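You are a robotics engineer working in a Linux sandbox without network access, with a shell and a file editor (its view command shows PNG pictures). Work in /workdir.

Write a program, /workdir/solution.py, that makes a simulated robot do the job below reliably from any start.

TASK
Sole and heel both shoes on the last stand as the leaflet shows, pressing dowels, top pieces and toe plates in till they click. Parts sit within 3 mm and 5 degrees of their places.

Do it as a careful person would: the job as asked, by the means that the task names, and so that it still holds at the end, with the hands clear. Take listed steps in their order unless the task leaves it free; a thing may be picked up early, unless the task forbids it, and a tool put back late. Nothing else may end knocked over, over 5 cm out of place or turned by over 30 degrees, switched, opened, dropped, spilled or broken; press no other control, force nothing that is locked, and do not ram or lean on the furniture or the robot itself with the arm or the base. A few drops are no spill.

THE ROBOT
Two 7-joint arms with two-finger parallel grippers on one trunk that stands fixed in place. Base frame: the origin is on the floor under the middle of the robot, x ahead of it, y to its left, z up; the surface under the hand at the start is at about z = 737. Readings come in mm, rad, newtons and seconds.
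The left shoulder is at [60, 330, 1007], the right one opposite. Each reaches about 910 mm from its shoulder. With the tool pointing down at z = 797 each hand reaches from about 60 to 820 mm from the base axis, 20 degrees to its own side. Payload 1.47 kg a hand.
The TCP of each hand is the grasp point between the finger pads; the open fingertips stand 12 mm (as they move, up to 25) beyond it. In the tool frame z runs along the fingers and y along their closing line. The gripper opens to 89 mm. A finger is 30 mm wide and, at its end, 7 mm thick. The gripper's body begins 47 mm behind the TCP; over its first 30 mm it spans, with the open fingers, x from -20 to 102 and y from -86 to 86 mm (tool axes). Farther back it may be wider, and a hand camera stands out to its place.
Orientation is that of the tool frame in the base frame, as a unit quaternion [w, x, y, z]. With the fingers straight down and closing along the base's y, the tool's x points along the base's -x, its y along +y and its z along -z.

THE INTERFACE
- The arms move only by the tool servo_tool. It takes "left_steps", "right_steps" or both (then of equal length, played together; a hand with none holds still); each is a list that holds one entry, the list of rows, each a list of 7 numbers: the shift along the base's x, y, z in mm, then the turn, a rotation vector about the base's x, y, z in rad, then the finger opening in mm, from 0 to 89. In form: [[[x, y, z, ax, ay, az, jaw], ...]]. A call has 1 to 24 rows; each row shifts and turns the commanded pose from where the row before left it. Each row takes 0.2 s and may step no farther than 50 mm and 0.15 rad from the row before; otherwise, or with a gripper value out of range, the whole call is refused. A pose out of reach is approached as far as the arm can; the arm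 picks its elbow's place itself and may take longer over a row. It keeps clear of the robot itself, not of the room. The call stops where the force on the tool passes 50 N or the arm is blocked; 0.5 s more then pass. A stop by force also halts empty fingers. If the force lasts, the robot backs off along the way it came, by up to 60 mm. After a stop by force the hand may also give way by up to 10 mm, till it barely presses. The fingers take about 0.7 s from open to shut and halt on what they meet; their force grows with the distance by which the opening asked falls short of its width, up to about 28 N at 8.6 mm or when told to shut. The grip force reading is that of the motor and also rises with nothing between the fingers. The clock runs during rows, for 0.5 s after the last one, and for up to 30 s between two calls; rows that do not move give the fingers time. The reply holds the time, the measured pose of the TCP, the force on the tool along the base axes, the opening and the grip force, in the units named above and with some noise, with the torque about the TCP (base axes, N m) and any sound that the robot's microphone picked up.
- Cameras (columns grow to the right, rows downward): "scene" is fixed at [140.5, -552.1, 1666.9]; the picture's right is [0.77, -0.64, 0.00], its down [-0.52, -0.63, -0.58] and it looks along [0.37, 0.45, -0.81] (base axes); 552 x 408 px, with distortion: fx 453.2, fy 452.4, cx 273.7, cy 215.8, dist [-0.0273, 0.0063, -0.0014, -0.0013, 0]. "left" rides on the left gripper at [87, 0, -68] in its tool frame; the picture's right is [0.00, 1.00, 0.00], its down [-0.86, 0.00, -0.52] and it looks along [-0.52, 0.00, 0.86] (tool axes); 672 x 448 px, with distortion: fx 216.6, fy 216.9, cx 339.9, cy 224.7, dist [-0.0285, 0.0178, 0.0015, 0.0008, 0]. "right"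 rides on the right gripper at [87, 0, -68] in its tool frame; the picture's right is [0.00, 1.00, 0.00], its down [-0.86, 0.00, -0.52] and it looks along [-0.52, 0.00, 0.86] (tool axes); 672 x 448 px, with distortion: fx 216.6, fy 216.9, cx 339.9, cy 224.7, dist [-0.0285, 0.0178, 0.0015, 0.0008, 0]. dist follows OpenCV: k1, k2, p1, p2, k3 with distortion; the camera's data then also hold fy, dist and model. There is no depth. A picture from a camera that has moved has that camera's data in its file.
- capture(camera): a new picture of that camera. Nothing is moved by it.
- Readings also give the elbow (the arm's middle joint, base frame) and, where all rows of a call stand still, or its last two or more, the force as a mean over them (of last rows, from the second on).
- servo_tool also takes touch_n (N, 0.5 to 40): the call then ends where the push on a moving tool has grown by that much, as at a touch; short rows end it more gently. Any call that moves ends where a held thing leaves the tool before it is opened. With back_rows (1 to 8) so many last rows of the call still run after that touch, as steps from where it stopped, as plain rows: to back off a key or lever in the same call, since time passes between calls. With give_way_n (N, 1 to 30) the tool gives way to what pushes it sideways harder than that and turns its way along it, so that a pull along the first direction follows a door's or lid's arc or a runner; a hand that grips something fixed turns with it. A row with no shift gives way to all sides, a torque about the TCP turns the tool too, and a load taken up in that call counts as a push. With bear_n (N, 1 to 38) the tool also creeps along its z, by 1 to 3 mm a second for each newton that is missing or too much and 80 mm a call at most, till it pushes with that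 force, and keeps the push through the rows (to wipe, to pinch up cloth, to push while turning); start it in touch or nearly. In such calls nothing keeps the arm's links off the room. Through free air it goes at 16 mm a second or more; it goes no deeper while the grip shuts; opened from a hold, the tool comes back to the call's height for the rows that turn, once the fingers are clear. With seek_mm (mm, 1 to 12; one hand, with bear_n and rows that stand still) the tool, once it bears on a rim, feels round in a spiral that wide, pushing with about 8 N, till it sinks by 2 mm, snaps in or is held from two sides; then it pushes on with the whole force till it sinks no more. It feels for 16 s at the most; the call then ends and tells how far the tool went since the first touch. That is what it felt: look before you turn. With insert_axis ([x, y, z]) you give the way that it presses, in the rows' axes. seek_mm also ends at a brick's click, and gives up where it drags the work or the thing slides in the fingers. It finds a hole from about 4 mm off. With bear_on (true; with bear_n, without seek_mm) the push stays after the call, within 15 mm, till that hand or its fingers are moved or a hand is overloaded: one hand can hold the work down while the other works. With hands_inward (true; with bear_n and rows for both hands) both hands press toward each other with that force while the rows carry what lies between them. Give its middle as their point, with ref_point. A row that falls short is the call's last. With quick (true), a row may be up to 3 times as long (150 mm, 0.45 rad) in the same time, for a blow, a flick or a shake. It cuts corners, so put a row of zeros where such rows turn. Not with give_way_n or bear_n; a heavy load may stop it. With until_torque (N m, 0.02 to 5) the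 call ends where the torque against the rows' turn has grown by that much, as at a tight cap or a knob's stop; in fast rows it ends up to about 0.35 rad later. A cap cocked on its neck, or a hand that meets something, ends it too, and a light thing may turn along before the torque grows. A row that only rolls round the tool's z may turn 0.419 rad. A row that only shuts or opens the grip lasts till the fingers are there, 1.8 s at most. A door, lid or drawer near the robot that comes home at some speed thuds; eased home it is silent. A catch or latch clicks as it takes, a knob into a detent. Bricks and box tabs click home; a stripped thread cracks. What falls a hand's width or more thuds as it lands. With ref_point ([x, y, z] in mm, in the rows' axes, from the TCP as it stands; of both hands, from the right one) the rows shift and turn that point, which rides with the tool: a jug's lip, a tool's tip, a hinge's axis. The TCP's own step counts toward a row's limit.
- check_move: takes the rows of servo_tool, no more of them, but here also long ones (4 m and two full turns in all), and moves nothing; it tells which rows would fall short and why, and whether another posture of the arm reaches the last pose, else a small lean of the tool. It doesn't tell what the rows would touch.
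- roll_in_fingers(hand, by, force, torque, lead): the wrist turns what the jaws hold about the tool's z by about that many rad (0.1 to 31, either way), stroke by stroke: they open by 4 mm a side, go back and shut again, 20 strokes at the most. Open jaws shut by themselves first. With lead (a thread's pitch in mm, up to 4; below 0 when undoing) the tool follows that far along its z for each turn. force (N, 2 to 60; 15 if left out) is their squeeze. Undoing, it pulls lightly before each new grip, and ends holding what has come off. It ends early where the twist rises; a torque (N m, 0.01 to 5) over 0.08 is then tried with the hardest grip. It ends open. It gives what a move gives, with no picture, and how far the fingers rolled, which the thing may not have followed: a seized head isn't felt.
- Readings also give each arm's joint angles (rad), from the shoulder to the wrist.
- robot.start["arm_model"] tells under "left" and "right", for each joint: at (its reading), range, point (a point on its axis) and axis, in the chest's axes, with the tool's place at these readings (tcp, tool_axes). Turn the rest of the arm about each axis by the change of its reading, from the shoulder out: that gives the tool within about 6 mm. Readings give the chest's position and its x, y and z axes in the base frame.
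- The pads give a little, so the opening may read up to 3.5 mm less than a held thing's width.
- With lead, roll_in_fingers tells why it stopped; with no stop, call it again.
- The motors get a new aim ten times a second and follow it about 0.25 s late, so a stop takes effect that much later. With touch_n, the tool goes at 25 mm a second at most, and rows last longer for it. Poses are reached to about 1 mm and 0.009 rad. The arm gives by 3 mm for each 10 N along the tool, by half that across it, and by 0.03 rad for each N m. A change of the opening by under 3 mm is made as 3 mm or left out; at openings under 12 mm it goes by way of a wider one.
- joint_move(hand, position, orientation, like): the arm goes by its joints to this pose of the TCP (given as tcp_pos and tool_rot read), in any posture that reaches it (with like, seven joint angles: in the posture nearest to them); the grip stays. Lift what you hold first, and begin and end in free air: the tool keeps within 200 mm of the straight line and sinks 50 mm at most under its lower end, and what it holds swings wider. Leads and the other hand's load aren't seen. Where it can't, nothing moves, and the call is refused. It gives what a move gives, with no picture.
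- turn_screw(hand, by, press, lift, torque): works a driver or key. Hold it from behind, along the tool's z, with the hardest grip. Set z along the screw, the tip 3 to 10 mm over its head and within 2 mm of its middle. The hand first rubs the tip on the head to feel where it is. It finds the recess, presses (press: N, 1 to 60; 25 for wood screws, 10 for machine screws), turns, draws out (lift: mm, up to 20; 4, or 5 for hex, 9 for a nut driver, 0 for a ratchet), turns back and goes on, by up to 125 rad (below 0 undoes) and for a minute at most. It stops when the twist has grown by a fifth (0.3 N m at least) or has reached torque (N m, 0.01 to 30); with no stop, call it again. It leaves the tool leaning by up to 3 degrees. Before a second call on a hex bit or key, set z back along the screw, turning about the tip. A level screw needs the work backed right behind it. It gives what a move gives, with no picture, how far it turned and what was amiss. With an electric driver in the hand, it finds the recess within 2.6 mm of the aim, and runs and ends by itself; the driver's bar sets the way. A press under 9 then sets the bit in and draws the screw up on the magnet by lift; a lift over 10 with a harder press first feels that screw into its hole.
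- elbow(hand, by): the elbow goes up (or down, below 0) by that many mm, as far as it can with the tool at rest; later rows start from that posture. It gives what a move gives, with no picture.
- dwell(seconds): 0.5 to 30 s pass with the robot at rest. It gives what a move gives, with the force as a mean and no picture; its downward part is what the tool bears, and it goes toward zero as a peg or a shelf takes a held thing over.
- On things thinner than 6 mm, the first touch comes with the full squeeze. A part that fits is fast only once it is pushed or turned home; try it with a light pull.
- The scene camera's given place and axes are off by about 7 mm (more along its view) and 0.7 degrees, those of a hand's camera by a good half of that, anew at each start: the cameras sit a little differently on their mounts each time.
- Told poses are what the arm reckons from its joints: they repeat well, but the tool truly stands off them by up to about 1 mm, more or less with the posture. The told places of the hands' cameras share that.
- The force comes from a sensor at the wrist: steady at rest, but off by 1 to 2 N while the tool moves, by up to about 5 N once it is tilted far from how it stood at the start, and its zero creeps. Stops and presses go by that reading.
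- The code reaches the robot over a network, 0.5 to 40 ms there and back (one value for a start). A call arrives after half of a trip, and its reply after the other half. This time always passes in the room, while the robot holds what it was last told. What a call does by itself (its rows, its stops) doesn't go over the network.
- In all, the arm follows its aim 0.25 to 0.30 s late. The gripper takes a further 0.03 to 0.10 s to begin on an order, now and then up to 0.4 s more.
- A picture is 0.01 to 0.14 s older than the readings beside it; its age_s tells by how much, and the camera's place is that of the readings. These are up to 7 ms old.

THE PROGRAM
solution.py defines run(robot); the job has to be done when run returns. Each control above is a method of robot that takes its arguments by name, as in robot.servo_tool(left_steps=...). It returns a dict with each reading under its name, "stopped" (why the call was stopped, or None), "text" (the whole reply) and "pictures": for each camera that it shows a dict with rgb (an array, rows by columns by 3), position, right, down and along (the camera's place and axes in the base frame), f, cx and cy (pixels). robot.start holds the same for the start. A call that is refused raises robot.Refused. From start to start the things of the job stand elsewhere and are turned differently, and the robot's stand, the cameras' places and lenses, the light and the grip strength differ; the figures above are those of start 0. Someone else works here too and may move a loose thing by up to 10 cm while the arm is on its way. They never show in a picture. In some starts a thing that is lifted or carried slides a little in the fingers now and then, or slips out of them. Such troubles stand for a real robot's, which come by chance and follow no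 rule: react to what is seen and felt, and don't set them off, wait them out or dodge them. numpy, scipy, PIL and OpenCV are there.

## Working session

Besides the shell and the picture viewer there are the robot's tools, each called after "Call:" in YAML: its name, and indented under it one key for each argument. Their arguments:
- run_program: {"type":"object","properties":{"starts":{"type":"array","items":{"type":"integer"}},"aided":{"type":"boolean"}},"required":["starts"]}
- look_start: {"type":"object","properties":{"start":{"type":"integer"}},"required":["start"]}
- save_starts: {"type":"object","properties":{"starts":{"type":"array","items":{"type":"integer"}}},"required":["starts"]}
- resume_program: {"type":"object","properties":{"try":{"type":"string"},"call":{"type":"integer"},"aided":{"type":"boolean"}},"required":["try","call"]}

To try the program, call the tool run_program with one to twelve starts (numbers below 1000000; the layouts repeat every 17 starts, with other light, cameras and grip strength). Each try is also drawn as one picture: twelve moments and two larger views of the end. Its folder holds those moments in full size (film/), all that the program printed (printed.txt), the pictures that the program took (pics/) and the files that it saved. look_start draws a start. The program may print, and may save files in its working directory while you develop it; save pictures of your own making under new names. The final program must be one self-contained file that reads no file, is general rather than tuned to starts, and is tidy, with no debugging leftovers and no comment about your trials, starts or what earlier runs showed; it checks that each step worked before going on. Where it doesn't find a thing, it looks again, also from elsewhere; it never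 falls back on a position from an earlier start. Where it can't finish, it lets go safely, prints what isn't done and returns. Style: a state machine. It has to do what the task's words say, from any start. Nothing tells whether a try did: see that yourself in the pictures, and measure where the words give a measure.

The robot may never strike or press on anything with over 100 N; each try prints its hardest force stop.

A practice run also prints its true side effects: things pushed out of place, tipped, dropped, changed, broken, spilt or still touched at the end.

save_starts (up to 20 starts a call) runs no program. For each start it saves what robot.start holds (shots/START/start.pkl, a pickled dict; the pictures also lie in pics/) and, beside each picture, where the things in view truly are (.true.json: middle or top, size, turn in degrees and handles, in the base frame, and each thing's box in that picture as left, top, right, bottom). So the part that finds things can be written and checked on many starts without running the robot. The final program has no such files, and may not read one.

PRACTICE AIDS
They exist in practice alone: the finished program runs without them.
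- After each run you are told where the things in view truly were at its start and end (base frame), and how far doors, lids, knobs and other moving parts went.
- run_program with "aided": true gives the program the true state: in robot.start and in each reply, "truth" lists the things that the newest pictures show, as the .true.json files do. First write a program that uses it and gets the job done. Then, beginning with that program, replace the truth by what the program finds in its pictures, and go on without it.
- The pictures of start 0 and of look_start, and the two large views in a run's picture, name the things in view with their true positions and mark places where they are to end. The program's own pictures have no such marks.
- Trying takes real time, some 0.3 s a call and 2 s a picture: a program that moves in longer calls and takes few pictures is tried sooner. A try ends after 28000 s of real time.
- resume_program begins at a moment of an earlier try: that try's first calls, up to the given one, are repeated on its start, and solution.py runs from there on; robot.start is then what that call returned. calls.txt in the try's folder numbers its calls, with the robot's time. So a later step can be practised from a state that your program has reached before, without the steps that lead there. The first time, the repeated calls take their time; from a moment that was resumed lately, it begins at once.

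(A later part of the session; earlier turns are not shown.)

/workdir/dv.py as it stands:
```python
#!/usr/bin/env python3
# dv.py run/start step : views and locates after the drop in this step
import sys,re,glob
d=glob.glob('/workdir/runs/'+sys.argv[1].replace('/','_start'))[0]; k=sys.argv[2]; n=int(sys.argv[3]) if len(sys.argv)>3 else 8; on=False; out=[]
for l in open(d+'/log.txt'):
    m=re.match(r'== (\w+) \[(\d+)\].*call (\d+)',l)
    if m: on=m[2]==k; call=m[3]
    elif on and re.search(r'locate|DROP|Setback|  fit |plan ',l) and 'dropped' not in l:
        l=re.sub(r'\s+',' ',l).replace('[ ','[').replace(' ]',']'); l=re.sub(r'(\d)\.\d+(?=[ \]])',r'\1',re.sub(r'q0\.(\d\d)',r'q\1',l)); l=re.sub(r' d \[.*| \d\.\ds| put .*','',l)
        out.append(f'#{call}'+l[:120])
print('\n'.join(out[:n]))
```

```bash
cd /workdir && for c in "1 1" "2 1" "12 1" "16 0" "16 1" "16 2" "4 0"; do set -- $c; echo "-- $c"; ./dv.py 036/$1 $2 400 | grep -v "locate [a-z ]* v\[[0-9, ]*\] $" | grep -v "shoes\|leaflet\|lift\|sole\|top p\|toe p\|dowel" | awk -v s=$2 '/plan|Setback/{f=1} f' | head -12 | cut -c1-100; done
```

```text
-- 1 1
#91 plan right cost 149 w66 (False, 0, 0, 0) pick [367 -218 770] yaw -88 tilt 179
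#91 fit shank v[23] q95 s1 [367 -211 754] yaw 165 tilt 0
#91 fit shank v[23, 24] q88 s1 [366 -212 755] yaw 166 tilt 3
#91 fit shank v[23, 24] q82 s1 [366 -211 755] yaw 165 tilt 0
#96>>> Setback: the grip has missed 
#100 locate shank v[25, 26] [374 -209 755] yaw 162 tilt 0 
#107>>> Setback: there is no way to take the shank 
#107 locate shank v[27, 28] [374 -209 755] yaw 162 tilt 0 
#113>>> Setback: there is no way to take the shank 
#113 locate shank v[29, 30] [374 -209 755] yaw 162 tilt 0 
#119>>> Setback: there is no way to take the shank 
#119 locate shank v[31, 32] [374 -209 755] yaw 162 tilt 0 
-- 2 1
#82>>> Setback: there is no way to take the shank 
#82 locate shank v[23, 24] [459 -395 755] yaw -1 tilt 0 
#89>>> Setback: there is no way to take the shank 
#89 locate shank v[25, 26] [459 -395 754] yaw -1 tilt 0 
#94>>> Setback: there is no way to take the shank 
#94 locate shank v[27, 28] [459 -395 754] yaw -1 tilt 0 
#99>>> Setback: there is no way to take the shank 
#99 locate shank v[29, 30] [459 -395 754] yaw -1 tilt 0 
#104>>> Setback: there is no way to take the shank 
#104 locate shank v[31, 32] [459 -395 755.] yaw -1 tilt 0 
#109>>> Setback: there is no way to take the shank 
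#109 locate shank v[33, 34] [459 -395 755] yaw -1 tilt 0 
-- 12 1
#91 plan right cost 124 w14 (False, 180, -32, 0) pick [283 -307 780] yaw -117 tilt 163
#91 fit shank v[25] q16 s1 [282 -300 755] yaw 62 tilt 16
#91>>> Setback: the shank is not where it was 
#94 plan right cost 132 w14 (False, 0, 32, 0) pick [273 -383 776] yaw -93 tilt 148
#94 fit shank v[26] q44 s1 [269 -386 750] yaw -92 tilt 0
#94>>> Setback: the shank is not where it was 
#137 locate shank v[37, 38] [255 -392 742] yaw 86 tilt 0 [293 -354 762] yaw 86 tilt 0 [261 -258 741]
#144 plan left cost 141 w14 (False, 0, -16, 0) pick [293 -357 787] yaw -93 tilt 164
#144 fit shank v[39] q02 s1 [294 -354 762] yaw -93 tilt 0
#144>>> Setback: the shank is not where it was 
#151 plan right cost 146 w14 (False, 0, 32, 0) pick [255 -394 767] yaw -93 tilt 148
#151 fit shank v[40] q41 s1 [254 -392 742] yaw -93 tilt 0
-- 16 0
#46 plan right cost 74 w14 (False, 0, 0, 0) pick [376 -506 782] yaw -1 tilt 180
#46 fit shank v[15] q96 s1 [376 -505 760] yaw -1 tilt 0
#46 fit shank v[15, 16] q96 s1 [376 -506 762] yaw -1 tilt 2
#46 fit shank v[15, 16] q93 s1 [376 -506 762] yaw -1 tilt 0
#53>>> DROP [50. -316. 24.] 
#62 locate shank v[19, 20] [398 -204 754] yaw -1 tilt 16 [385 -392 753] yaw 165 tilt 0 
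#69 plan left cost 101 w14 (False, 0, 0, 0) pick [484 384 783] yaw -11 tilt 180
#69 fit shank v[21] q95 s1 [484 384 761] yaw -11 tilt 0
#69 fit shank v[21, 22] q92 s1 [484 383 761] yaw -11 tilt 0
#69 fit shank v[21, 22] q91 s1 [484 383 761] yaw -11 tilt 0
#76>>> Setback: stopped in row 4 (left hand): the held thing left the tool; the commanded pose is no
#81 plan right cost 120 w14 (False, 180, 40, 0) pick [390 -393 778] yaw -14 tilt 140
-- 16 1
#271 plan right cost 99 w66 (False, 0, 0, 0) pick [380 -210 779] yaw -88 tilt 170
#271 fit shank v[82] q86 s1 [380 -215 765] yaw 0 tilt 12
#271 fit shank v[82, 83] q72 s1 [378 -217 768] yaw -3 tilt 9
#271 fit shank v[82, 83] q66 s1 [379 -219 769] yaw -0 tilt 0
#277>>> Setback: the grip has missed 
#320>>> Setback: stopped in row 9 (left hand): the arm was blocked (forearm on something outside); t
#340 locate shank v[100, 101] [413 16 748] yaw -0 tilt 0 [433 16 747] yaw -0 tilt 0 
#344>>> Setback: there is no way to take the shank 
#377 locate shank v[112, 113] [354 -202 748] yaw 178 tilt 33 
#381 plan right cost 118 w66 (False, 0, 0, 0) pick [355 -201 767] yaw 89 tilt 146
#381 fit shank v[114] q71 s1 [353 -202 749] yaw 178 tilt 33
#381 fit shank v[114, 115] q64 s1 [354 -202 749] yaw 178 tilt 29
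-- 16 2
#580 plan left cost 69 w62 (False, 0, 0, 0) pick [538 312 778] yaw -101 tilt 180
#580 fit cork filler v[172] q17 s1 [378 337 761] yaw -10 tilt 0
#580>>> Setback: the cork filler is not where it was 
#594 locate cork filler v[179, 180] [675. -110 752] yaw 143 tilt 0 
#602 plan right cost 138 w51 (False, 0, 0, 0) pick [568 -30 769] yaw -30 tilt 140
#602 fit cork filler v[181] q39 s1 [679 -100 749] yaw 146 tilt 1
#602>>> Setback: the cork filler is not where it was 
#624 locate cork filler v[190, 191] [705 -30 764] yaw 170 tilt 4 
#628 plan left cost 237 w69 (False, 0, 0, 0) pick [547 -7 768] yaw 53 tilt 134
#628 fit cork filler v[192] q73 s1 [702 -6 760] yaw 179 tilt 4
#628 fit cork filler v[192, 193] q40 s1 [701 -10 758] yaw 178 tilt 4
#628 fit cork filler v[192, 193] q41 s1 [693 -36 747] yaw 170 tilt 0
-- 4 0
#44 plan right cost 74 w14 (False, 0, 8, 0) pick [406 -443 772] yaw -6 tilt 172
#44 fit shank v[15] q95 s1 [408 -441 748] yaw -6 tilt 0
#44 fit shank v[15, 16] q89 s1 [409 -443 751] yaw -6 tilt 1
#44 fit shank v[15, 16] q87 s1 [409 -443 751] yaw -6 tilt 0
#48>>> Setback: the grip has missed 
#57 locate shank v[17, 18] [409 -443 750] yaw 173 tilt 0 
#62 plan right cost 74 w14 (False, 180, 8, 0) pick [407 -443 773] yaw -6 tilt 172
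#62 fit shank v[19] q96 s1 [409 -443 749] yaw 173 tilt 0
#62 fit shank v[19, 20] q91 s1 [409 -443 750] yaw 173 tilt 1
#62 fit shank v[19, 20] q89 s1 [409 -443 750] yaw 173 tilt 0
#70>>> DROP [9. -362. 24.] 
#73 locate shank v[21, 22] [416 -418 741] yaw 173 tilt 0 
```

```bash
cd /workdir && ls && wc -l src/* && cat build.py && cat ed.py
```

```text
ba.py
build.py
bx.py
c1.py
crop.py
cz.py
dbg.py
dv.py
e1.py
ed.py
ex1.py
ex2.py
ex3.py
geo.py
lg.py
lib0.py
m0.py
m1.py
m1b.py
m2.py
m3.py
mont.py
off.py
parts.pkl
pics
runs
shoe11.pkl
shoe6.pkl
shots
show.py
sm.py
solution.py
src
src_v1
src_v2
src_v3
src_v4
stands.pkl
start0
t1.py
t10.py
t11.py
t12.py
t13.py
t14.py
t15.py
t16.py
t17.py
t18.py
t19.py
t2.py
t20.py
t21.py
t22.py
t23.py
t3.py
t30.py
t31.py
t32.py
t33.py
t34.py
t35.py
t36.py
t37.py
t38.py
t39.py
t4.py
t40.py
t41.py
t42.py
t43.py
t44.py
t45.py
t46.py
t47.py
t48.py
t5.py
t6.py
t7.py
t8.py
t9.py
tr.py
v
x1.py
x2.py
x3.py
x4.py
x5.py
x6.py
x7.py
x8.py
x9.py
z.py
  116 src/a_geometry.py
  252 src/b_shapes.py
  357 src/c_vision.py
  223 src/d_arm.py
  342 src/e_bench.py
  595 src/f_job.py
 1885 total
"""build.py clean | build.py "dict(...)" [run call] [extra.py]"""
import sys,glob,pickle,base64
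src=''.join(open(f).read() for f in sorted(glob.glob('/workdir/src/*.py')))
if sys.argv[1]!='clean':
    cfg=eval(sys.argv[1]); rest=sys.argv[2:]; extra=''
    if rest and rest[-1].endswith('.py'): extra=open(rest.pop()).read()
    if rest:
        S=pickle.load(open(glob.glob(f'/workdir/runs/{rest[0]}*/snaps.pkl')[0],'rb')); cfg['call']=int(rest[1]); cfg['snap']=base64.b64encode(S[cfg['call']]).decode()
    src+=f'\nCONFIG={cfg!r}\n'+open('/workdir/dbg.py').read()+extra
if sys.argv[1]=='clean': src=''.join(l for l in src.splitlines(True) if not l.rstrip().endswith('# DEBUG'))
compile(src,'solution.py','exec'); open('/workdir/solution.py','w').write(src); print(len(src.splitlines()),'lines')
def _p(p): return {'a':'src/a_geometry.py','b':'src/b_shapes.py','c':'src/c_vision.py','d':'src/d_arm.py','e':'src/e_bench.py','f':'src/f_job.py'}.get(p,p)
def sub(p,a,b,new):
    p=_p(p); s=open(p).read(); i=s.index(a); j=s.index(b,i+1) if b else len(s); open(p,'w').write(s[:i]+new+s[j:])
def rep(p,a,b):
    p=_p(p); s=open(p).read(); assert s.count(a)==1,(a,s.count(a)); open(p,'w').write(s.replace(a,b))
```

```bash
cd /workdir && cat src/a_geometry.py src/b_shapes.py
```

```text
"""Sole and heel the two shoes on the last stand, step by step as the leaflet shows.

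Each hand first calibrates its camera on the shoes and surveys its half of the bench.  A state
machine then takes every part through find, grasp, carry, insert, press and verify.  Parts are
found by fitting their outlines to colour edges in the hand cameras' pictures.
Lengths are in mm, angles in degrees, poses are 4 x 4 matrices in the base frame.
"""
import contextlib
import functools
import itertools
from collections import namedtuple

import cv2
import numpy as np
from scipy.interpolate import PchipInterpolator
from scipy.optimize import minimize
from scipy.spatial.transform import Rotation

# ---------------------------------------------------------------- poses

UP = np.array([0.0, 0.0, 1.0])
inverse = np.linalg.inv


def norm(v):
    return np.linalg.norm(v, axis=-1)


def unit(v):
    return v / (norm(v)[..., None] + 1e-12)


def turn_matrix(vector):
    return cv2.Rodrigues(np.radians(np.asarray(vector, float)))[0]


def turn_vector(matrix):
    return np.degrees(Rotation.from_matrix(matrix[:3, :3]).as_rotvec())


def pose_of(rotation, position):
    pose = np.eye(4)
    pose[:3, :3], pose[:3, 3] = rotation, position
    return pose


def frame(x=0.0, y=0.0, z=0.0, yaw=0.0, pitch=0.0, roll=0.0):
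    rotation = turn_matrix([0, 0, yaw]) @ turn_matrix([0, pitch, 0]) @ turn_matrix([roll, 0, 0])
    return pose_of(rotation, [x, y, z])


def apply(pose, points):
    return np.asarray(points, float) @ pose[:3, :3].T + pose[:3, 3]


def shifted(pose, shift):
    return pose_of(pose[:3, :3], pose[:3, 3] + shift)


def turned(pose, vector, about):
    rotation = turn_matrix(vector)
    return pose_of(rotation, about - rotation @ about) @ pose


def blend(a, b, share):
    rotation = turn_matrix(share * turn_vector(b @ inverse(a))) @ a[:3, :3]
    return pose_of(rotation, a[:3, 3] + share * (b[:3, 3] - a[:3, 3]))


def angle_between(a, b):
    return np.degrees(np.arccos(np.clip(unit(a) @ unit(b), -1, 1)))


def swing(a, b):
    """The shortest turn that takes direction a to direction b."""
    return unit(np.cross(a, b)) * angle_between(a, b)


def yaw_of(pose):
    return np.degrees(np.arctan2(pose[1, 0], pose[0, 0]))


def tilt_of(pose):
    return angle_between(pose[:3, 2], UP)


def grid(*axes):
    return np.array(list(itertools.product(*axes)), float)


def box(pose, a, b):
    """The box between two corners, given in the axes of a pose: its own pose and half sizes."""
    a, b = np.array(a, float), np.array(b, float)
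    return pose_of(pose[:3, :3], apply(pose, (a + b) / 2)), abs(b - a) / 2


class Obstacles:
    """Boxes that the hand keeps clear of and that the camera can't see through."""

    def __init__(self, boxes):
        poses, halves = map(np.array, zip(*boxes))
        self.turns, self.middles, self.halves = poses[:, :3, :3], poses[:, None, :3, 3], halves[:, None]

    def distance(self, points):
        out = abs((points - self.middles) @ self.turns) - self.halves
        return (norm(np.maximum(out, 0)) + np.minimum(out.max(-1), 0)).min(0)

    def free_share(self, eye, points):
        """What share of the way from the eye to each point is free; the boxes count as a little smaller."""
        start = (eye - self.middles) @ self.turns
        way = (points - eye) @ self.turns + 1e-9
        middle, half = -start / way, np.maximum(self.halves - 2, 0.1) / abs(way)
        enters, leaves = (middle - half).max(-1), (middle + half).min(-1)
        return np.where((enters < leaves) & (leaves > 0), enters, 1).clip(0, 1).min(0)


# ---------------------------------------------------------------- the things of the job
# A shoe's axes: origin in its rear heel hole, x to the toe, z up.  Outlines are those of the
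# right-hand shoe, as rows of (x, least y, greatest y); the left-hand shoe is its mirror image.

SOLE_OUTLINE = [
    (-20.6, -3, 3), (-20, -6.6, 6.6), (-19, -9.2, 9.4), (-17, -12.1, 12.2), (-14, -14.7, 14.8),
    (-10, -17, 17.1), (-5, -19.2, 19.3), (0, -20.8, 21), (10, -23.2, 23.5), (20, -24.6, 25.4),
    (30, -25.4, 26.8), (40, -25.4, 27.6), (50, -24.8, 28), (60, -24, 28.1), (70, -23.6, 28.6),
    (80, -24.4, 29.9), (90, -26.5, 31.9), (100, -29.8, 34.7), (110, -33.3, 37.1),
    (120, -36.3, 38.6), (130, -38.1, 39), (140, -38.9, 38.6), (150, -39.1, 37.5),
    (160, -38.8, 36.2), (170, -37.6, 33.9), (180, -35.7, 30.7), (190, -33.1, 26.8),
    (200, -29.9, 22.2), (210, -25.8, 16.5), (216, -22.5, 12.1), (220, -19.3, 8.3),
    (222, -16.7, 5.5), (223.5, -13.7, 1.7), (224.4, -8.5, -3)]
CORK_OUTLINE = [
    (130.9, -22.5, 22.8), (132, -24.2, 24.7), (133, -25.1, 25.5), (135, -25.7, 26.2),
    (140, -26.2, 26), (147, -26.4, 25.4), (154, -26.4, 24.4), (161, -26, 23.2), (168, -25.2, 21.4),
    (175, -23.9, 19.3), (182, -22, 16.5), (188, -20.3, 14.1), (191, -19, 12.5), (192, -18.1, 11.6),
    (193, -16, 9.5)]
HEEL_OUTLINE = [(x, -y, y) for x, y in [
    (-18.1, 1.5), (-17.5, 5), (-16, 9), (-14, 12.1), (-11, 15.2), (-7, 17.8), (-2, 19.8), (4, 21.6),
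    (12, 23.3), (20, 24.6), (28, 25.7), (36, 26.5), (43, 27), (45, 26.5), (46, 25)]]
PLATE_OUTLINE = [(x, -y, y) for x, y in [
    (-9.4, 20), (-7, 20), (-3, 19.7), (-1, 19.3), (1, 18.6), (3, 17.4), (5, 15.8), (7, 13.6),
    (8.6, 11.3), (10.1, 8.2), (11.1, 4.8), (11.5, 1.5)]]
DOWEL_HOLES = (0.0, 30.0)
TOE_HOLE = (209.0, -4.1)
WAIST = (51.0, 125.0)                     # the shoe rises between these two x
RISE = 15.0
SLOPE = np.degrees(np.arctan2(RISE, WAIST[1] - WAIST[0]))
SHOE_SPACING = 120.0
SHOE_HEIGHT = 124.5                       # heel seat over the bench
RAIL_HEIGHT = 18.0
MIRROR = {"right": 1, "left": -1}

# Colours are (warmth, greenness, brightness) against the bench's: see tone_of.  The rarity tells
# how sure it is that nothing round a thing has its colour; sheens are its colours in glare and shade.
Colour = namedtuple("Colour", "middle spread rarity sheens", defaults=[0.6, ()])
# A grip: the point between the pads, the closing line's yaw and the face's pitch there, the
# width, how far the fingertips reach below that point, and how unwelcome the grip is.
Grip = namedtuple("Grip", "at yaw pitch width bite cost")


def rise(x):
    return np.interp(x, WAIST, (0.0, RISE))


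def outline(rows, mirror=1, shift=0.0):
    """The smooth, counter-clockwise loop through rows of (x, least y, greatest y)."""
    rows = np.array(rows, float)
    x = np.interp(np.arange(0, len(rows) - 0.9, 1 / 3), np.arange(len(rows)), rows[:, 0])
    y = PchipInterpolator(rows[:, 0], rows[:, 1:])(x)
    loop = np.r_[np.c_[x, y[:, 0]], np.c_[x, y[:, 1]][::-1]]
    return (loop * [1, mirror] + [0, shift])[::mirror]


def rectangle(x0, x1, y0, y1):
    return np.array([[x0, y0], [x1, y0], [x1, y1], [x0, y1]], float)


def circle(x, y, radius, count=24):
    angle = np.linspace(0, 2 * np.pi, count, endpoint=False)
    return np.c_[x + radius * np.cos(angle), y + radius * np.sin(angle)]


def along_loop(loop, step, least, carried=None):
    """Evenly spaced points of a loop (or of values carried along it) and its outward normals."""
    sides = np.roll(loop, -1, 0) - loop
    lengths = norm(sides) + 1e-9
    ends = np.cumsum(lengths)
    count = int(max(least, ends[-1] / step))
    at = (np.arange(count) + 0.5) * ends[-1] / count
    i = np.searchsorted(ends, at)
    share = ((at - ends[i]) / lengths[i] + 1)[:, None]
    values = loop if carried is None else carried
    points = values[i] + share * (np.roll(values, -1, 0)[i] - values[i])
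    return points, unit(np.c_[sides[i, 1], -sides[i, 0]])


def grown(loop, by):
    points, normals = along_loop(loop, 1.0, 12)
    return points + by * normals


def sole_boxes(pose, mirror, depth):
    """Boxes round a sole, or round a shoe's welt, piece by piece from heel to toe."""
    loop, boxes = outline(SOLE_OUTLINE, mirror), []
    cuts = (-21, WAIST[0], 88, 105, WAIST[1], 180, 195, 205, 213, 219, 224)
    for a, b in zip(cuts, cuts[1:]):
        y = loop[(loop[:, 0] >= a) & (loop[:, 0] <= b), 1]
        slope = np.degrees(np.arctan2(rise(b) - rise(a), b - a))
        boxes.append(box(pose @ frame(a, 0, rise(a), pitch=-slope), (0, y.min(), 0), (b - a, y.max(), -depth)))
    return boxes


class Shape:
    """What is known of a thing's form and colour, in its own axes.

    twins are the turns that leave it as it is; rests are the pitches at which it can lie.
    """

    def __init__(self, name, cloud, thick, colour, grips, twins):
        self.name, self.cloud, self.thick, self.colour, self.grips = name, cloud, thick, colour, grips
        self.twins = twins or [np.eye(4)]
        self.low, self.high = cloud.min(0), cloud.max(0)
        self.middle = (self.low + self.high) / 2
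        self.radius = norm(cloud - self.middle).max()
        self.overturn = frame(z=-thick, roll=180)

    def centre(self, pose):
        return apply(pose, self.middle)

    def boxes(self, pose):
        return [box(pose, self.low, self.high)]

    def lying(self, spot, yaw, pitch):
        """The pose in which the part touches a level spot."""
        attitude = frame(pitch=pitch)
        heights = apply(attitude, self.cloud)[:, 2]
        foot = self.cloud[heights < heights.min() + 0.1].mean(0)
        return spot @ frame(yaw=yaw) @ frame(*(foot - self.middle)[:2]) @ attitude @ frame(*-foot)

    def twin_near(self, pose, other):
        return max((pose @ twin for twin in self.twins), key=lambda p: np.sum(p[:3, :3] * other[:3, :3]))


class Sheet(Shape):
    """A sheet, known by the edges of its upper face; bent is the mirror of the shoe that it follows."""

    rests = (0, 180)

    def __init__(self, name, loops, holes, thick, colour, grips=(), twins=None, bent=0, step=2.0):
        self.loops, self.holes, self.bent = loops, holes, bent
        height = rise if bent else np.zeros_like
        samples = [along_loop(loop, step, 10) for loop in loops + [h[::-1] for h in holes]]
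        flat, normal = (np.concatenate(s) for s in zip(*samples))

        def lifted(xy):
            return np.c_[xy, height(xy[:, 0])]

        self.rim = lifted(flat)
        self.ahead = lifted(flat + 0.2 * np.c_[-normal[:, 1], normal[:, 0]])
        self.inner = lifted(flat - 2.5 * normal)
        super().__init__(name, np.r_[self.rim, self.rim - thick * UP], thick, colour, grips, twins)

    def boxes(self, pose):
        return sole_boxes(pose, self.bent, self.thick) if self.bent else super().boxes(pose)

    def contour(self, view, pose):
        """The rim's points, their outward normals in the picture, and how wide the wall shows there."""
        rim, ahead, inner, foot = view.project(
            apply(pose, [self.rim, self.ahead, self.inner, self.rim - self.thick * UP]))
        normal = unit(ahead - rim)[:, ::-1] * [1, -1]
        normal *= np.sign(((rim - inner) * normal).sum(1))[:, None]
        return self.rim, normal, np.clip(((foot - rim) * normal).sum(1), 0, 20)


class Solid(Shape):
    """A small convex body, known by its silhouette."""

    def __init__(self, name, layers, colour, grips, rests, twins=None, peg=0.0):
        self.corners = np.concatenate([np.c_[loop, np.full(len(loop), z)] for loop, z in layers])
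        self.rests = rests
        self.core = np.c_[self.corners[:, :2], self.corners[:, 2].clip(-4, 4)]    # never inside a hole
        self.inner = 0.5 * (self.corners + self.corners.mean(0))
        foot = self.corners[:, 2].min() - peg
        super().__init__(name, np.r_[[foot * UP], self.corners], np.ptp(self.corners[:, 2]), colour, grips, twins)
        self.middle = (self.corners.min(0) + self.corners.max(0)) / 2

    def contour(self, view, pose):
        seen = view.project(apply(pose, self.corners))
        hull = cv2.convexHull(seen.astype(np.float32), returnPoints=False)[:, 0]
        points, normal = along_loop(seen[hull], np.inf, 64, self.corners[hull])
        return points, normal, np.zeros(len(points))


def shoes_shape(places):
    """The bare undersides of the shoes at these places: pairs of mirror and y."""
    loops, holes = [], []
    for mirror, y in places:
        loops.append(grown(outline(SOLE_OUTLINE, mirror, y), -0.15))
        holes += [circle(x, y, 4.05) for x in DOWEL_HOLES]
        holes += [circle(TOE_HOLE[0], y + mirror * TOE_HOLE[1], 2.8),
                  rectangle(53.1, 120.9, y - 8.25, y + 8.25),
                  grown(outline(CORK_OUTLINE, mirror, y), 0.65)]
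    return Sheet("shoes", loops, holes, 4.0, Colour((0.78, -0.03, 0.1), (0.2, 0.12, 0.8)),
                 bent=places[0][0], step=2.0 * len(places))


def sole_shape(mirror):
    holes = HEEL_HOLES + [circle(TOE_HOLE[0], mirror * TOE_HOLE[1], 2.9)]
    grips = [Grip((68, mirror * 2.7, rise(68)), 90, -SLOPE, 54.5, 5.6, 0),
             Grip((36, mirror * 1.0, 0), 90, 0, 53.0, 5.6, 25), Grip((138, 0, RISE), 90, 0, 77.8, 5.6, 30),
             Grip((120, mirror * 0.4, RISE), 90, 0, 77.3, 5.6, 50), Grip((156, mirror * -0.5, RISE), 90, 0, 77.3, 5.6, 50)]
    return Sheet("sole", [grown(outline(SOLE_OUTLINE, mirror), 0.1)], holes, 5.0,
                 Colour((0.63, 0.08, 0.4), (0.15, 0.1, 0.7)), grips, bent=mirror, step=3.0)


def cork_shape(mirror):
    grips = [Grip((162, mirror * -3.0, 0), 0, 0, 62.2, 4.6, 0),
             Grip((147, mirror * -0.5, 0), 90, 0, 52.0, 4.6, 25)]
    return Sheet("cork filler", [outline(CORK_OUTLINE, mirror)], [], 4.0,
                 Colour((0.78, 0.07, 0.15), (0.16, 0.1, 0.7)), grips)


HEEL_HOLES = [circle(x, 0, 4.2) for x in DOWEL_HOLES]
HEEL_GRIPS = [Grip((14, 0, 0), 0, 0, 64.0, 6.0, 0), Grip((36, 0, 0), 90, 0, 53.5, 6.0, 35)]
STAND = shoes_shape([(mirror, -mirror * SHOE_SPACING / 2) for mirror in MIRROR.values()])
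SHOES = {side: shoes_shape([(mirror, 0.0)]) for side, mirror in MIRROR.items()}
SOLES = {side: sole_shape(mirror) for side, mirror in MIRROR.items()}
CORKS = {side: cork_shape(mirror) for side, mirror in MIRROR.items()}
SHANK = Sheet("shank", [rectangle(-33.0, 33.0, -7.0, 7.0)], [], 3.5,
              Colour((-0.04, -0.07, 0.2), (0.14, 0.09, 1.2)), [Grip((0, 0, 0), 90, 0, 14.5, 3.8, 0)],
              [frame(), frame(yaw=180)])
DARK_LIFT = Sheet("dark lift", [outline(HEEL_OUTLINE)], HEEL_HOLES, 6.0,
                  Colour((0.55, -0.2, -0.4), (0.24, 0.11, 0.7)), HEEL_GRIPS)
PALE_LIFT = Sheet("pale lift", [outline(HEEL_OUTLINE)], HEEL_HOLES, 6.0,
                  Colour((0.36, 0.09, 0.6), (0.15, 0.1, 0.7)), HEEL_GRIPS)
TOP_PIECE = Sheet("top piece", [outline(HEEL_OUTLINE)], [], 9.0,
                  Colour((-0.03, -0.08, -0.55), (0.13, 0.08, 0.7)), HEEL_GRIPS)
DOWEL = Solid("dowel", [(circle(0, 0, r), z) for r, z in ((2.6, 20), (4, 18.5), (4, -18.5), (2.6, -20))],
              Colour((0.52, 0.06, 0.1), (0.22, 0.13, 0.9)),
              [Grip((0, 0, 20), 90, 0, 8.0, 16.0, 0), Grip((4, 0, 12), 90, 90, 8.0, 8.3, 20)],
              (0, 90, 180, 270),
              [frame(yaw=yaw, roll=roll) for yaw in range(0, 360, 30) for roll in (0, 180)])
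BRASS = Colour((1.2, 0.62, 0.1), (0.6, 0.36, 1.5), 1.0,
               [Colour((0.5, 0.38, 0.8), (0.25, 0.14, 0.6)), Colour((0.12, 0.05, 1.1), (0.2, 0.2, 0.45)),
                Colour((1.35, 0.8, -1.4), (0.6, 0.42, 0.8))])
TOE_PLATE = Solid("toe plate", [(outline(PLATE_OUTLINE), z) for z in (0, -4)], BRASS,
                  [Grip((-5, 0, 0), 90, 0, 40.0, 6.0, 5), Grip((1, 0, 0), 0, 0, 20.9, 6.0, 0)],
                  (0, 49, -53, 180), peg=12.0)
# The stand is bolted down in a corner: its plate, the bench and two walls, from the stand's foot.
ROOM_BLOCKS = [((-28, -107, 0), (118, 107, 10)), ((-200, -1000, 0), (800, 1000, -200)),
               ((-600, 642, -200), (800, 1000, 1000)), ((494, -1000, -200), (800, 1000, 1000))]
# A shoe's upper and its post: x from, x to, half the width, depth under the heel seat.
SHOE_BLOCKS = [(-22, 140, 26, 52), (-16, 100, 18, 80), (140, 190, 24, 34), (26, 58, 16, 120)]
# The right-hand mat, its rests and its holders: x from, x to, y from, y to, height over the bench.
MAT_BLOCKS = [(-155, 155, -155, 155, 8), (-106, -66, 96, 120, 18), (33, 93, 96, 120, 33),
              (-140, 130, -4, 20, 18), (-140, 30, -92, -68, 18), (-92, -84, -150, -134, 18),
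              (-48, -40, -150, -134, 18), (15, 85, -150, -130, 24), (88, 106, -89, -71, 22)]
LEAFLET = Sheet("leaflet", [rectangle(0, 315, -210, 210)], [], 0.0,
                Colour((0.03, -0.09, 0.85), (0.15, 0.1, 0.4)), step=10.0)
LEAFLET_LEAN = -60.0


def mat_places(side):
    """The shapes that a mat is made for, each with its pose there."""
    places = [(SHANK, -65.7, -142.5, 21.5), (CORKS[side], -159.7, -79, 22), (DOWEL, 27.5, -140, 30),
              (DOWEL, 72.5, -140, 30), (SOLES[side], -102.3, 108, 23), (DARK_LIFT, -115.3, 8, 24),
              (DARK_LIFT, -15.2, 8, 24), (PALE_LIFT, 85, 8, 24), (TOP_PIECE, -115.3, -80, 27)]
    return [(shape, frame(x, MIRROR[side] * y, z)) for shape, x, y, z in places]
```

```bash
cd /workdir && cat src/c_vision.py
```

```text
# ---------------------------------------------------------------- seeing

Sighting = namedtuple("Sighting", "pose quality seen")


def tone_of(rgb):
    log = np.log(np.maximum(rgb, 0) + 6.0)
    red, green, blue = log[..., 0], log[..., 1], log[..., 2]
    return np.stack([red - blue, 2 * green - red - blue, (red + green + blue) / 3], -1)


def bench_tone(rgb):
    """The tone of the grey-green bench and walls, which fill most of a wide view."""
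    tone = tone_of(cv2.blur(rgb, (3, 3))[:380:3, ::3].astype(np.float32)).reshape(-1, 3)
    level = np.median(tone[:, 2])
    grey = (abs(tone[:, 0]) < 0.3) & (tone[:, 1] > 0) & (abs(tone[:, 2] - level) < 0.6)
    return np.median(tone[grey] if grey.any() else tone, 0)


def likeness(tone, colour):
    off = (tone - np.float32(colour.middle)) / np.float32(colour.spread)
    like = 1 / (1 + (off * off).sum(-1) ** 2)
    return np.max([like] + [likeness(tone, sheen) for sheen in colour.sheens], 0)


def sample(image, uv, method=cv2.INTER_LINEAR):
    uv = np.clip(uv, -50, 2000).astype(np.float32)
    if uv.ndim == 2:
        return cv2.remap(image, uv[None], None, method)[0]
    return cv2.remap(image, uv, None, method)


def tip_reach(opening):
    """How far the fingertips stand beyond the TCP; the fingers swing on 55 mm links."""
    return np.sqrt(55.0 ** 2 - (opening / 2 - 8.94) ** 2) - 29.7


def finger_blocks(opening):
    """Point sets, in the tool's axes, whose hulls cover the gripper in its own camera."""
    half, tip = opening / 2, tip_reach(opening)
    blocks = [grid((-38, 38), (-55, 55), (-78, -90))]
    for side in (-1, 1):
        pad = np.r_[grid((-15, 15), (half, half + 7.5), (tip,)),
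                    grid((-15, 15), (half, half + 11), (tip - 18, tip - 40))]
        links = np.r_[grid((-17, 17), (half + 2, half + 16), (tip - 39,)),
                      grid((-17, 17), (half + 40,), (tip - 58,)),
                      grid((-17, 17), (10, 60), (-80,))]
        blocks += [pad * [1, side, 1], links * [1, side, 1]]
    return blocks


class View:
    """A picture from a hand camera; fix is the camera's true pose in its told one."""

    def __init__(self, picture, fix, grey, tool, opening, obstacles=None):
        self.rgb = np.ascontiguousarray(picture["rgb"], np.float32)
        self.tone = tone_of(cv2.GaussianBlur(self.rgb, (0, 0), 0.7)) - grey
        axes = np.column_stack([picture[k] for k in ("right", "down", "along")])
        self.told = pose_of(Rotation.from_matrix(axes).as_matrix(), picture["position"])
        self.pose = self.told @ fix
        self.focal = np.array([picture["f"], picture.get("fy", picture["f"])])
        self.middle = np.array([picture["cx"], picture["cy"]])
        self.lens = np.array(picture.get("dist", np.zeros(5)), float)
        self.tool, self.obstacles = tool, obstacles
        self.clear = np.ones(self.rgb.shape[:2], np.float32)
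        self.hide([apply(tool, block) for block in finger_blocks(opening)])

    def project(self, points):
        local = (points - self.pose[:3, 3]) @ self.pose[:3, :3]
        depth = np.maximum(local[..., 2], 1.0)
        x, y = local[..., 0] / depth, local[..., 1] / depth
        r = np.minimum(x * x + y * y, 5.0)
        k1, k2, p1, p2, k3 = self.lens
        gain = 1 + r * (k1 + r * (k2 + r * k3)) + 2 * np.clip(p1 * y + p2 * x, -0.02, 0.02)
        return np.stack([x * gain + p2 * r, y * gain + p1 * r], -1) * self.focal + self.middle

    def ray(self, uv):
        plain = (np.array(uv, float) - self.middle) / self.focal
        plain = cv2.undistortPoints(plain.reshape(1, 1, 2), np.eye(3), self.lens).ravel()
        return unit(self.pose[:3, :3] @ np.r_[plain, 1])

    def shows(self, points):
        """Which of the points are in the picture and hidden by nothing."""
        shown = sample(self.clear, self.project(points)) > 0.9
        return shown & (self.obstacles.free_share(self.pose[:3, 3], points) == 1) if self.obstacles else shown

    def scale(self, point):
        """Pixels to the mm at a point."""
        return self.focal[0] / max((point - self.pose[:3, 3]) @ self.pose[:3, 2], 40.0)

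    def hide(self, blocks):
        """Mark as unseen whatever lies behind the hulls of these point sets."""
        for points in blocks:
            points = points[(points - self.pose[:3, 3]) @ self.pose[:3, 2] > 8]
            if len(points) > 2:
                hull = cv2.convexHull(self.project(points).round().astype(np.int32))
                cv2.fillConvexPoly(self.clear, hull, 0)
                cv2.polylines(self.clear, [hull], True, 0, 2)
        return self


def find_edges(view, shape, pose, reach):
    """Look along the contour's normals, reach pixels each way, for the edge of the shape.

    Gives the contour's points, where they were found, their normals, their weights (nought where
    no edge shows) and which of them are in sight.  Where a wall shows, the edge may be its foot.
    """
    points, normal, wall = shape.contour(view, pose)
    at = view.project(apply(pose, points))
    steps = np.arange(-reach - 2, reach + wall.max() + 2.01, 0.5)
    lines = at[:, None] + steps[:, None] * normal[:, None]
    aside = normal[:, None, ::-1] * [0.8, -0.8]
    rgb = sum(sample(view.rgb, lines + k * aside, cv2.INTER_CUBIC) for k in (-1, 0, 1)) / 3
    inner = view.project(apply(pose, shape.inner))
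    tones = sample(view.tone, inner)
    own = (likeness(tones, shape.colour) > 0.3) & (sample(view.clear, inner) > 0.9)
    colour = shape.colour
    if isinstance(shape, Sheet) and own.sum() > 8:
        colour = Colour(np.median(tones[own], 0), np.array(colour.spread) * [1, 1, 0.8])
    like = likeness(sample(view.tone, lines), colour)
    slope = norm(rgb[:, 4:] - rgb[:, :-4])
    before, peak, after = slope[:, 1:-3], slope[:, 2:-2], slope[:, 3:-1]
    score = like[:, :-8] * (1 - shape.colour.rarity * like[:, 8:]) * peak / (peak + 20)
    score *= (peak >= before) & (peak >= after) & (peak > 7)
    steps = steps[4:-4]
    off = np.minimum(abs(steps), abs(steps - wall[:, None])) / reach
    score *= off <= 1
    best = np.arange(len(at)), np.argmax(score * np.exp(-0.7 * off ** 2), 1)
    bend = np.maximum(2 * peak[best] - before[best] - after[best], 1e-3)
    offset = steps[best[1]] + np.clip(0.25 * (after[best] - before[best]) / bend, -0.3, 0.3)
    found = at + offset[:, None] * normal
    in_sight = view.shows(apply(pose, points)) & (sample(view.clear, at + 2 * normal) > 0.9)
    weight = np.clip((score[best] - 0.04) / 0.12, 0, 1) * (sample(view.clear, found) > 0.9)
    weight *= in_sight * np.where(wall > 0.5, 0.4, 1.0)
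    down_wall = np.where(wall < 2, 0.5 * (wall > 0), offset > wall / 2)
    return points - np.outer(down_wall * shape.thick, UP), found, normal, weight, in_sight


def edge_slopes(view, points, normal):
    """How fast points move along their normals in the picture as they move in space."""
    at = view.project(points)
    moved = view.project(points + 0.1 * np.eye(3)[:, None])
    return at, 10 * ((moved - at) * normal).sum(2).T


def fit(shape, views, guess, slack, reach=3.0, axes=np.eye(3)):
    """Fit a shape's pose to the edges in the views, starting up to reach mm off.

    slack tells how far the pose may be from the guess: three shifts and three turns, along the
    columns of axes.  The last view is taken as exact; the others may each be a little off.
    """
    size = 7 + 3 * (len(views) - 1)
    stiffness = 1 / np.r_[slack, 0.25, [0.4] * (size - 7)] ** 2
    state, pose, start = np.zeros(size), guess, shape.centre(guess)
    for share in (1.0, 0.7, 0.45, 0.25, 0.0, 0.0):
        rows, misses, weights, widths, sights = [], [], [], [], []
        for i, view in enumerate(reversed(views)):
            own = slice(4 + 3 * i, 7 + 3 * i)
            placed = shifted(pose, state[own]) if i else pose
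            pixels = np.clip(np.round(share * reach * view.scale(start)), 2, 24)
            points, found, normal, weight, in_sight = find_edges(view, shape, placed, pixels)
            points = apply(placed, points)
            at, slopes = edge_slopes(view, points, normal)
            row = np.zeros((len(points), size))
            row[:, :3] = slopes @ axes
            row[:, 3:6] = np.radians(np.cross(points - shape.centre(placed), slopes)) @ axes
            row[:, 6] = 1
            if i:
                row[:, own] = slopes
            rows.append(row)
            misses.append(((found - at) * normal).sum(1) - state[6])
            weights.append(weight)
            widths.append(np.full(len(points), 0.3 * pixels))
            sights.append(in_sight)
        rows, misses, weights, widths, sights = map(
            np.concatenate, (rows, misses, weights, widths, sights))
        step = np.zeros(size)
        for _ in range(4):
            trust = weights / (1 + ((misses - rows @ step) / widths) ** 2) / np.maximum(widths, 0.8) ** 2
            step = np.linalg.solve(rows.T @ (rows * trust[:, None]) + np.diag(stiffness),
                                   rows.T @ (trust * misses) - stiffness * state)
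        state += step
        pose = shifted(turned(pose, axes @ step[3:6], shape.centre(pose)), axes @ step[:3])
    hits = np.minimum(weights / 0.3, 1) / (1 + ((misses - rows @ step) / 0.9) ** 4)
    return Sighting(pose, hits.sum() / (sights.sum() + 3), sights.mean())


def surest(sightings):
    """The first of the sightings that is about as good as the best, if there are any."""
    sightings = list(sightings)
    return next((s for s in sightings if all(s.quality > other.quality - 0.015 for other in sightings)), None)


def way_up(views, pose):
    """A toe plate's pose, turned over if its grey pin is seen on the other face."""

    def warmth(view, points):
        return sample(view.tone, view.project(apply(upright, points)))[:, 0]

    upright = pose if tilt_of(pose) < 90 else pose @ TOE_PLATE.overturn
    pin, face = grid((-1.5, 0, 1.5), (-1.5, 0, 1.5), (2,)), grid((-4, 0, 4), (-10, 10), (0,))
    faces = [(view, np.median(warmth(view, face))) for view in views
             if angle_between(apply(inverse(upright), view.pose[:3, 3]), UP) < 60]
    pin_shows = [warmth(view, pin).min() < 0.65 * brass for view, brass in faces if brass > 0.7]
    if not pin_shows:
        return pose
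    return upright @ TOE_PLATE.overturn if all(pin_shows) else upright


def fit_resting(shape, views, guess, reach):
    """Fit a loose part; it is taken to rest on something level unless the views say otherwise."""
    seen = fit(shape, views, guess, [6, 6, 6, 6, 6, 8], reach)
    tilt, hinge = tilt_of(seen.pose), unit(np.cross(UP, seen.pose[:3, 2]))
    rest = abs(min(shape.rests, key=lambda pitch: tilt_of(seen.pose @ frame(pitch=-pitch))))
    doubt = 0.02 if isinstance(shape, Sheet) else 0.2 if abs(rest - tilt) < 14 else 0.1
    if abs(rest - tilt) < 30:
        resting = fit(shape, views, turned(seen.pose, (rest - tilt) * hinge, shape.centre(seen.pose)),
                      [6, 6, 6, 0.15, 8 if rest % 180 else 0.15, 8], 2,
                      np.column_stack([hinge, np.cross(UP, hinge), UP]))
        if resting.quality > seen.quality - doubt:
            seen = resting
    return seen._replace(pose=way_up(views, seen.pose)) if shape is TOE_PLATE else seen


def leaflet_guess(views, level):
    """The pose in which the leaflet, leaning back on the bench, best covers what is white."""
    spots = grid(np.arange(300, 1200, 20), np.arange(-700, 701, 20), (level + 5,))
    rim, normal = along_loop(LEAFLET.loops[0], 45, 0)
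    fields = [cv2.blur((likeness(view.tone, LEAFLET.colour) - 0.3) * view.clear, (7, 7)) for view in views]
    choices = []
    for yaw in range(-70, 71, 5):
        pose, score = frame(yaw=yaw, pitch=LEAFLET_LEAN), 0
        for (view, field), way in itertools.product(zip(views, fields), (-1, 1)):
            points = apply(pose, np.c_[rim + way * 18 * normal, np.zeros(len(rim))])
            score = score - way * sample(field, view.project(spots[:, None] + points)).sum(1)
        choices.append((score.max(), shifted(pose, spots[score.argmax()])))
    return max(choices, key=lambda choice: choice[0])[1]


def sheet_guesses(shape, view, plane, radius, yaws, count):
    """The best places for a sheet's upper face in a plane, within radius of its origin."""
    cell = max(1.0, shape.radius / 40, radius / 130)
    half = int(shape.radius / cell) + 5
    span = int(radius / cell) + half
    y, x = np.mgrid[-span:span + 1, -span:span + 1] * cell
    uv = view.project(apply(plane, np.dstack([x, y, 0 * x])))
    field = sample((likeness(view.tone, shape.colour) - 0.5) * view.clear, uv)
    scores = []
    for yaw in yaws:
        spin = turn_matrix([0, 0, yaw])[:2, :2]
        mask = np.zeros((2 * half + 1,) * 2, np.uint8)
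        for loops, value in ((shape.loops, 1), (shape.holes, 0)):
            for loop in loops:
                corners = ((loop - shape.middle[:2]) @ spin.T / cell + half) * 16
                cv2.fillPoly(mask, [corners.round().astype(np.int32)], value, shift=4)
        ring = cv2.dilate(mask, np.ones((7, 7), np.uint8)) - mask
        band = mask - cv2.erode(mask, None, iterations=int(20 / cell))
        template = np.float32(band / band.sum() - ring / ring.sum())
        scores.append(cv2.matchTemplate(field, template, cv2.TM_CCORR))
    which, score = np.argmax(scores, 0), np.max(scores, 0)
    guesses = []
    while len(guesses) < count and score.max() > 0.12:
        row, column = np.unravel_index(np.argmax(score), score.shape)
        x, y = (np.array([column, row]) - span + half) * cell
        middle = frame(*-shape.middle - shape.thick / 2 * UP)
        guesses.append(plane @ frame(x, y, 0, yaws[which[row, column]]) @ middle)
        cv2.circle(score, (int(column), int(row)), int((10 + shape.radius / 8) / cell), 0, -1)
    return guesses


def patches(shape, view):
    """Where the lines of sight through the patches of the shape's colour and size meet the bench."""
    mask = np.uint8((likeness(view.tone, shape.colour._replace(sheens=())) > 0.4) & (view.clear > 0))
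    _, _, stats, middles = cv2.connectedComponentsWithStats(mask)
    eye, points = view.pose[:3, 3], []
    for area, middle in zip(stats[1:, cv2.CC_STAT_AREA], middles[1:]):
        if area >= 10:
            way = 800 * view.ray(middle)
            share = view.obstacles.free_share(eye, (eye + way)[None])[0]
            if 0.05 < share < 1 and 35 < area / view.scale(eye + share * way) ** 2 < 1500:
                points.append(eye + share * way)
    return points


def solid_spots(shape, views):
    """Where a solid may be: where its patches meet in the two views, or just over the bench."""
    eyes = np.array([view.pose[:3, 3] for view in views])
    points = [patches(shape, view) for view in views]
    spots = []
    for pair in itertools.product(*points):
        rays = unit(np.array(pair) - eyes)
        lengths = np.linalg.lstsq(rays.T * [1, -1], eyes[1] - eyes[0], rcond=None)[0]
        ends = eyes + lengths[:, None] * rays
        if norm(ends[0] - ends[1]) < 6 and 0 < (ends - pair)[:, 2].max() < 50:
            spots.append(ends.mean(0))
    for eye, hits in zip(eyes, points):
        for point, height in itertools.product(hits, (6, 14)):
            spot = point + (eye - point) * height / max(eye[2] - point[2], 50)
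            if all(norm(spot - other) > 4 for other in spots):
                spots.append(spot)
    return spots


def cover(shape, views, pose):
    """How well a solid at this pose covers a patch of its colour, and no more."""
    score = 0.0
    for view in views:
        points, normal, _ = shape.contour(view, pose)
        at = view.project(apply(pose, points))
        inside, outside = likeness(sample(view.tone, np.stack([at - 1.5 * normal, at + 2 * normal])),
                                   shape.colour)
        shown = view.shows(apply(pose, points))
        score += ((inside - outside) * shown).sum() / (shown.sum() + 3)
    return score / len(views)


def solid_guesses(shape, views, spot):
    """The likeliest poses of a solid round a spot, one for each way in which it can rest."""
    choices = [[frame(*spot - sunk * UP) for sunk in (0, 5, 10)] if shape is DOWEL and not pitch else
               [frame(*spot, yaw, pitch) @ frame(*-shape.middle) for yaw in range(0, 360, 15)]
               for pitch in shape.rests if pitch < 180]
    best = [max(poses, key=lambda pose: cover(shape, views, pose)) for poses in choices]
    return [pose for pose in best if cover(shape, views, pose) > 0.15]


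def calibrate(edges, fix, stand, touch):
    """The camera's fix and the stand's pose that agree best with all the views of the stand.

    edges are the views, each with the stand's edges as found in it; touch is the heel seat's
    height as felt, or None.
    """

    def unpack(x):
        return fix @ pose_of(turn_matrix(x[3:6]), x[:3]), stand @ frame(*x[6:10])

    def misses(x):
        new_fix, new_stand = unpack(x)
        parts = []
        for (view, (points, found, normal, weight, _)), error in zip(edges, x[10:].reshape(-1, 6)):
            view.pose = view.told @ new_fix @ pose_of(turn_matrix(error[3:]), error[:3])
            parts.append(((view.project(apply(new_stand, points)) - found) * normal).sum(1) * weight)
        beliefs = np.r_[new_fix[:3, 3] / 7, turn_vector(new_fix) / 0.5,
                        (x[10:].reshape(-1, 6) / [0.3, 0.3, 0.3, 0.1, 0.1, 0.1]).ravel(),
                        0.0 if touch is None else (new_stand[2, 3] - touch) / 0.15]
        return np.concatenate(parts), beliefs

    x = np.zeros(10 + 6 * len(edges))
    for _ in range(5):
        seen, beliefs = misses(x)
        now = np.r_[seen, beliefs]
        slopes = np.stack([np.concatenate(misses(x + 0.01 * e)) - now for e in np.eye(len(x))], 1) * 100
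        width = max(0.5, 2 * np.median(abs(seen[seen != 0])))
        trust = np.r_[2 / (1 + (seen / width) ** 2), np.ones(len(beliefs))]
        x -= np.linalg.solve(slopes.T @ (slopes * trust[:, None]), slopes.T @ (trust * now))
    return unpack(x)
```

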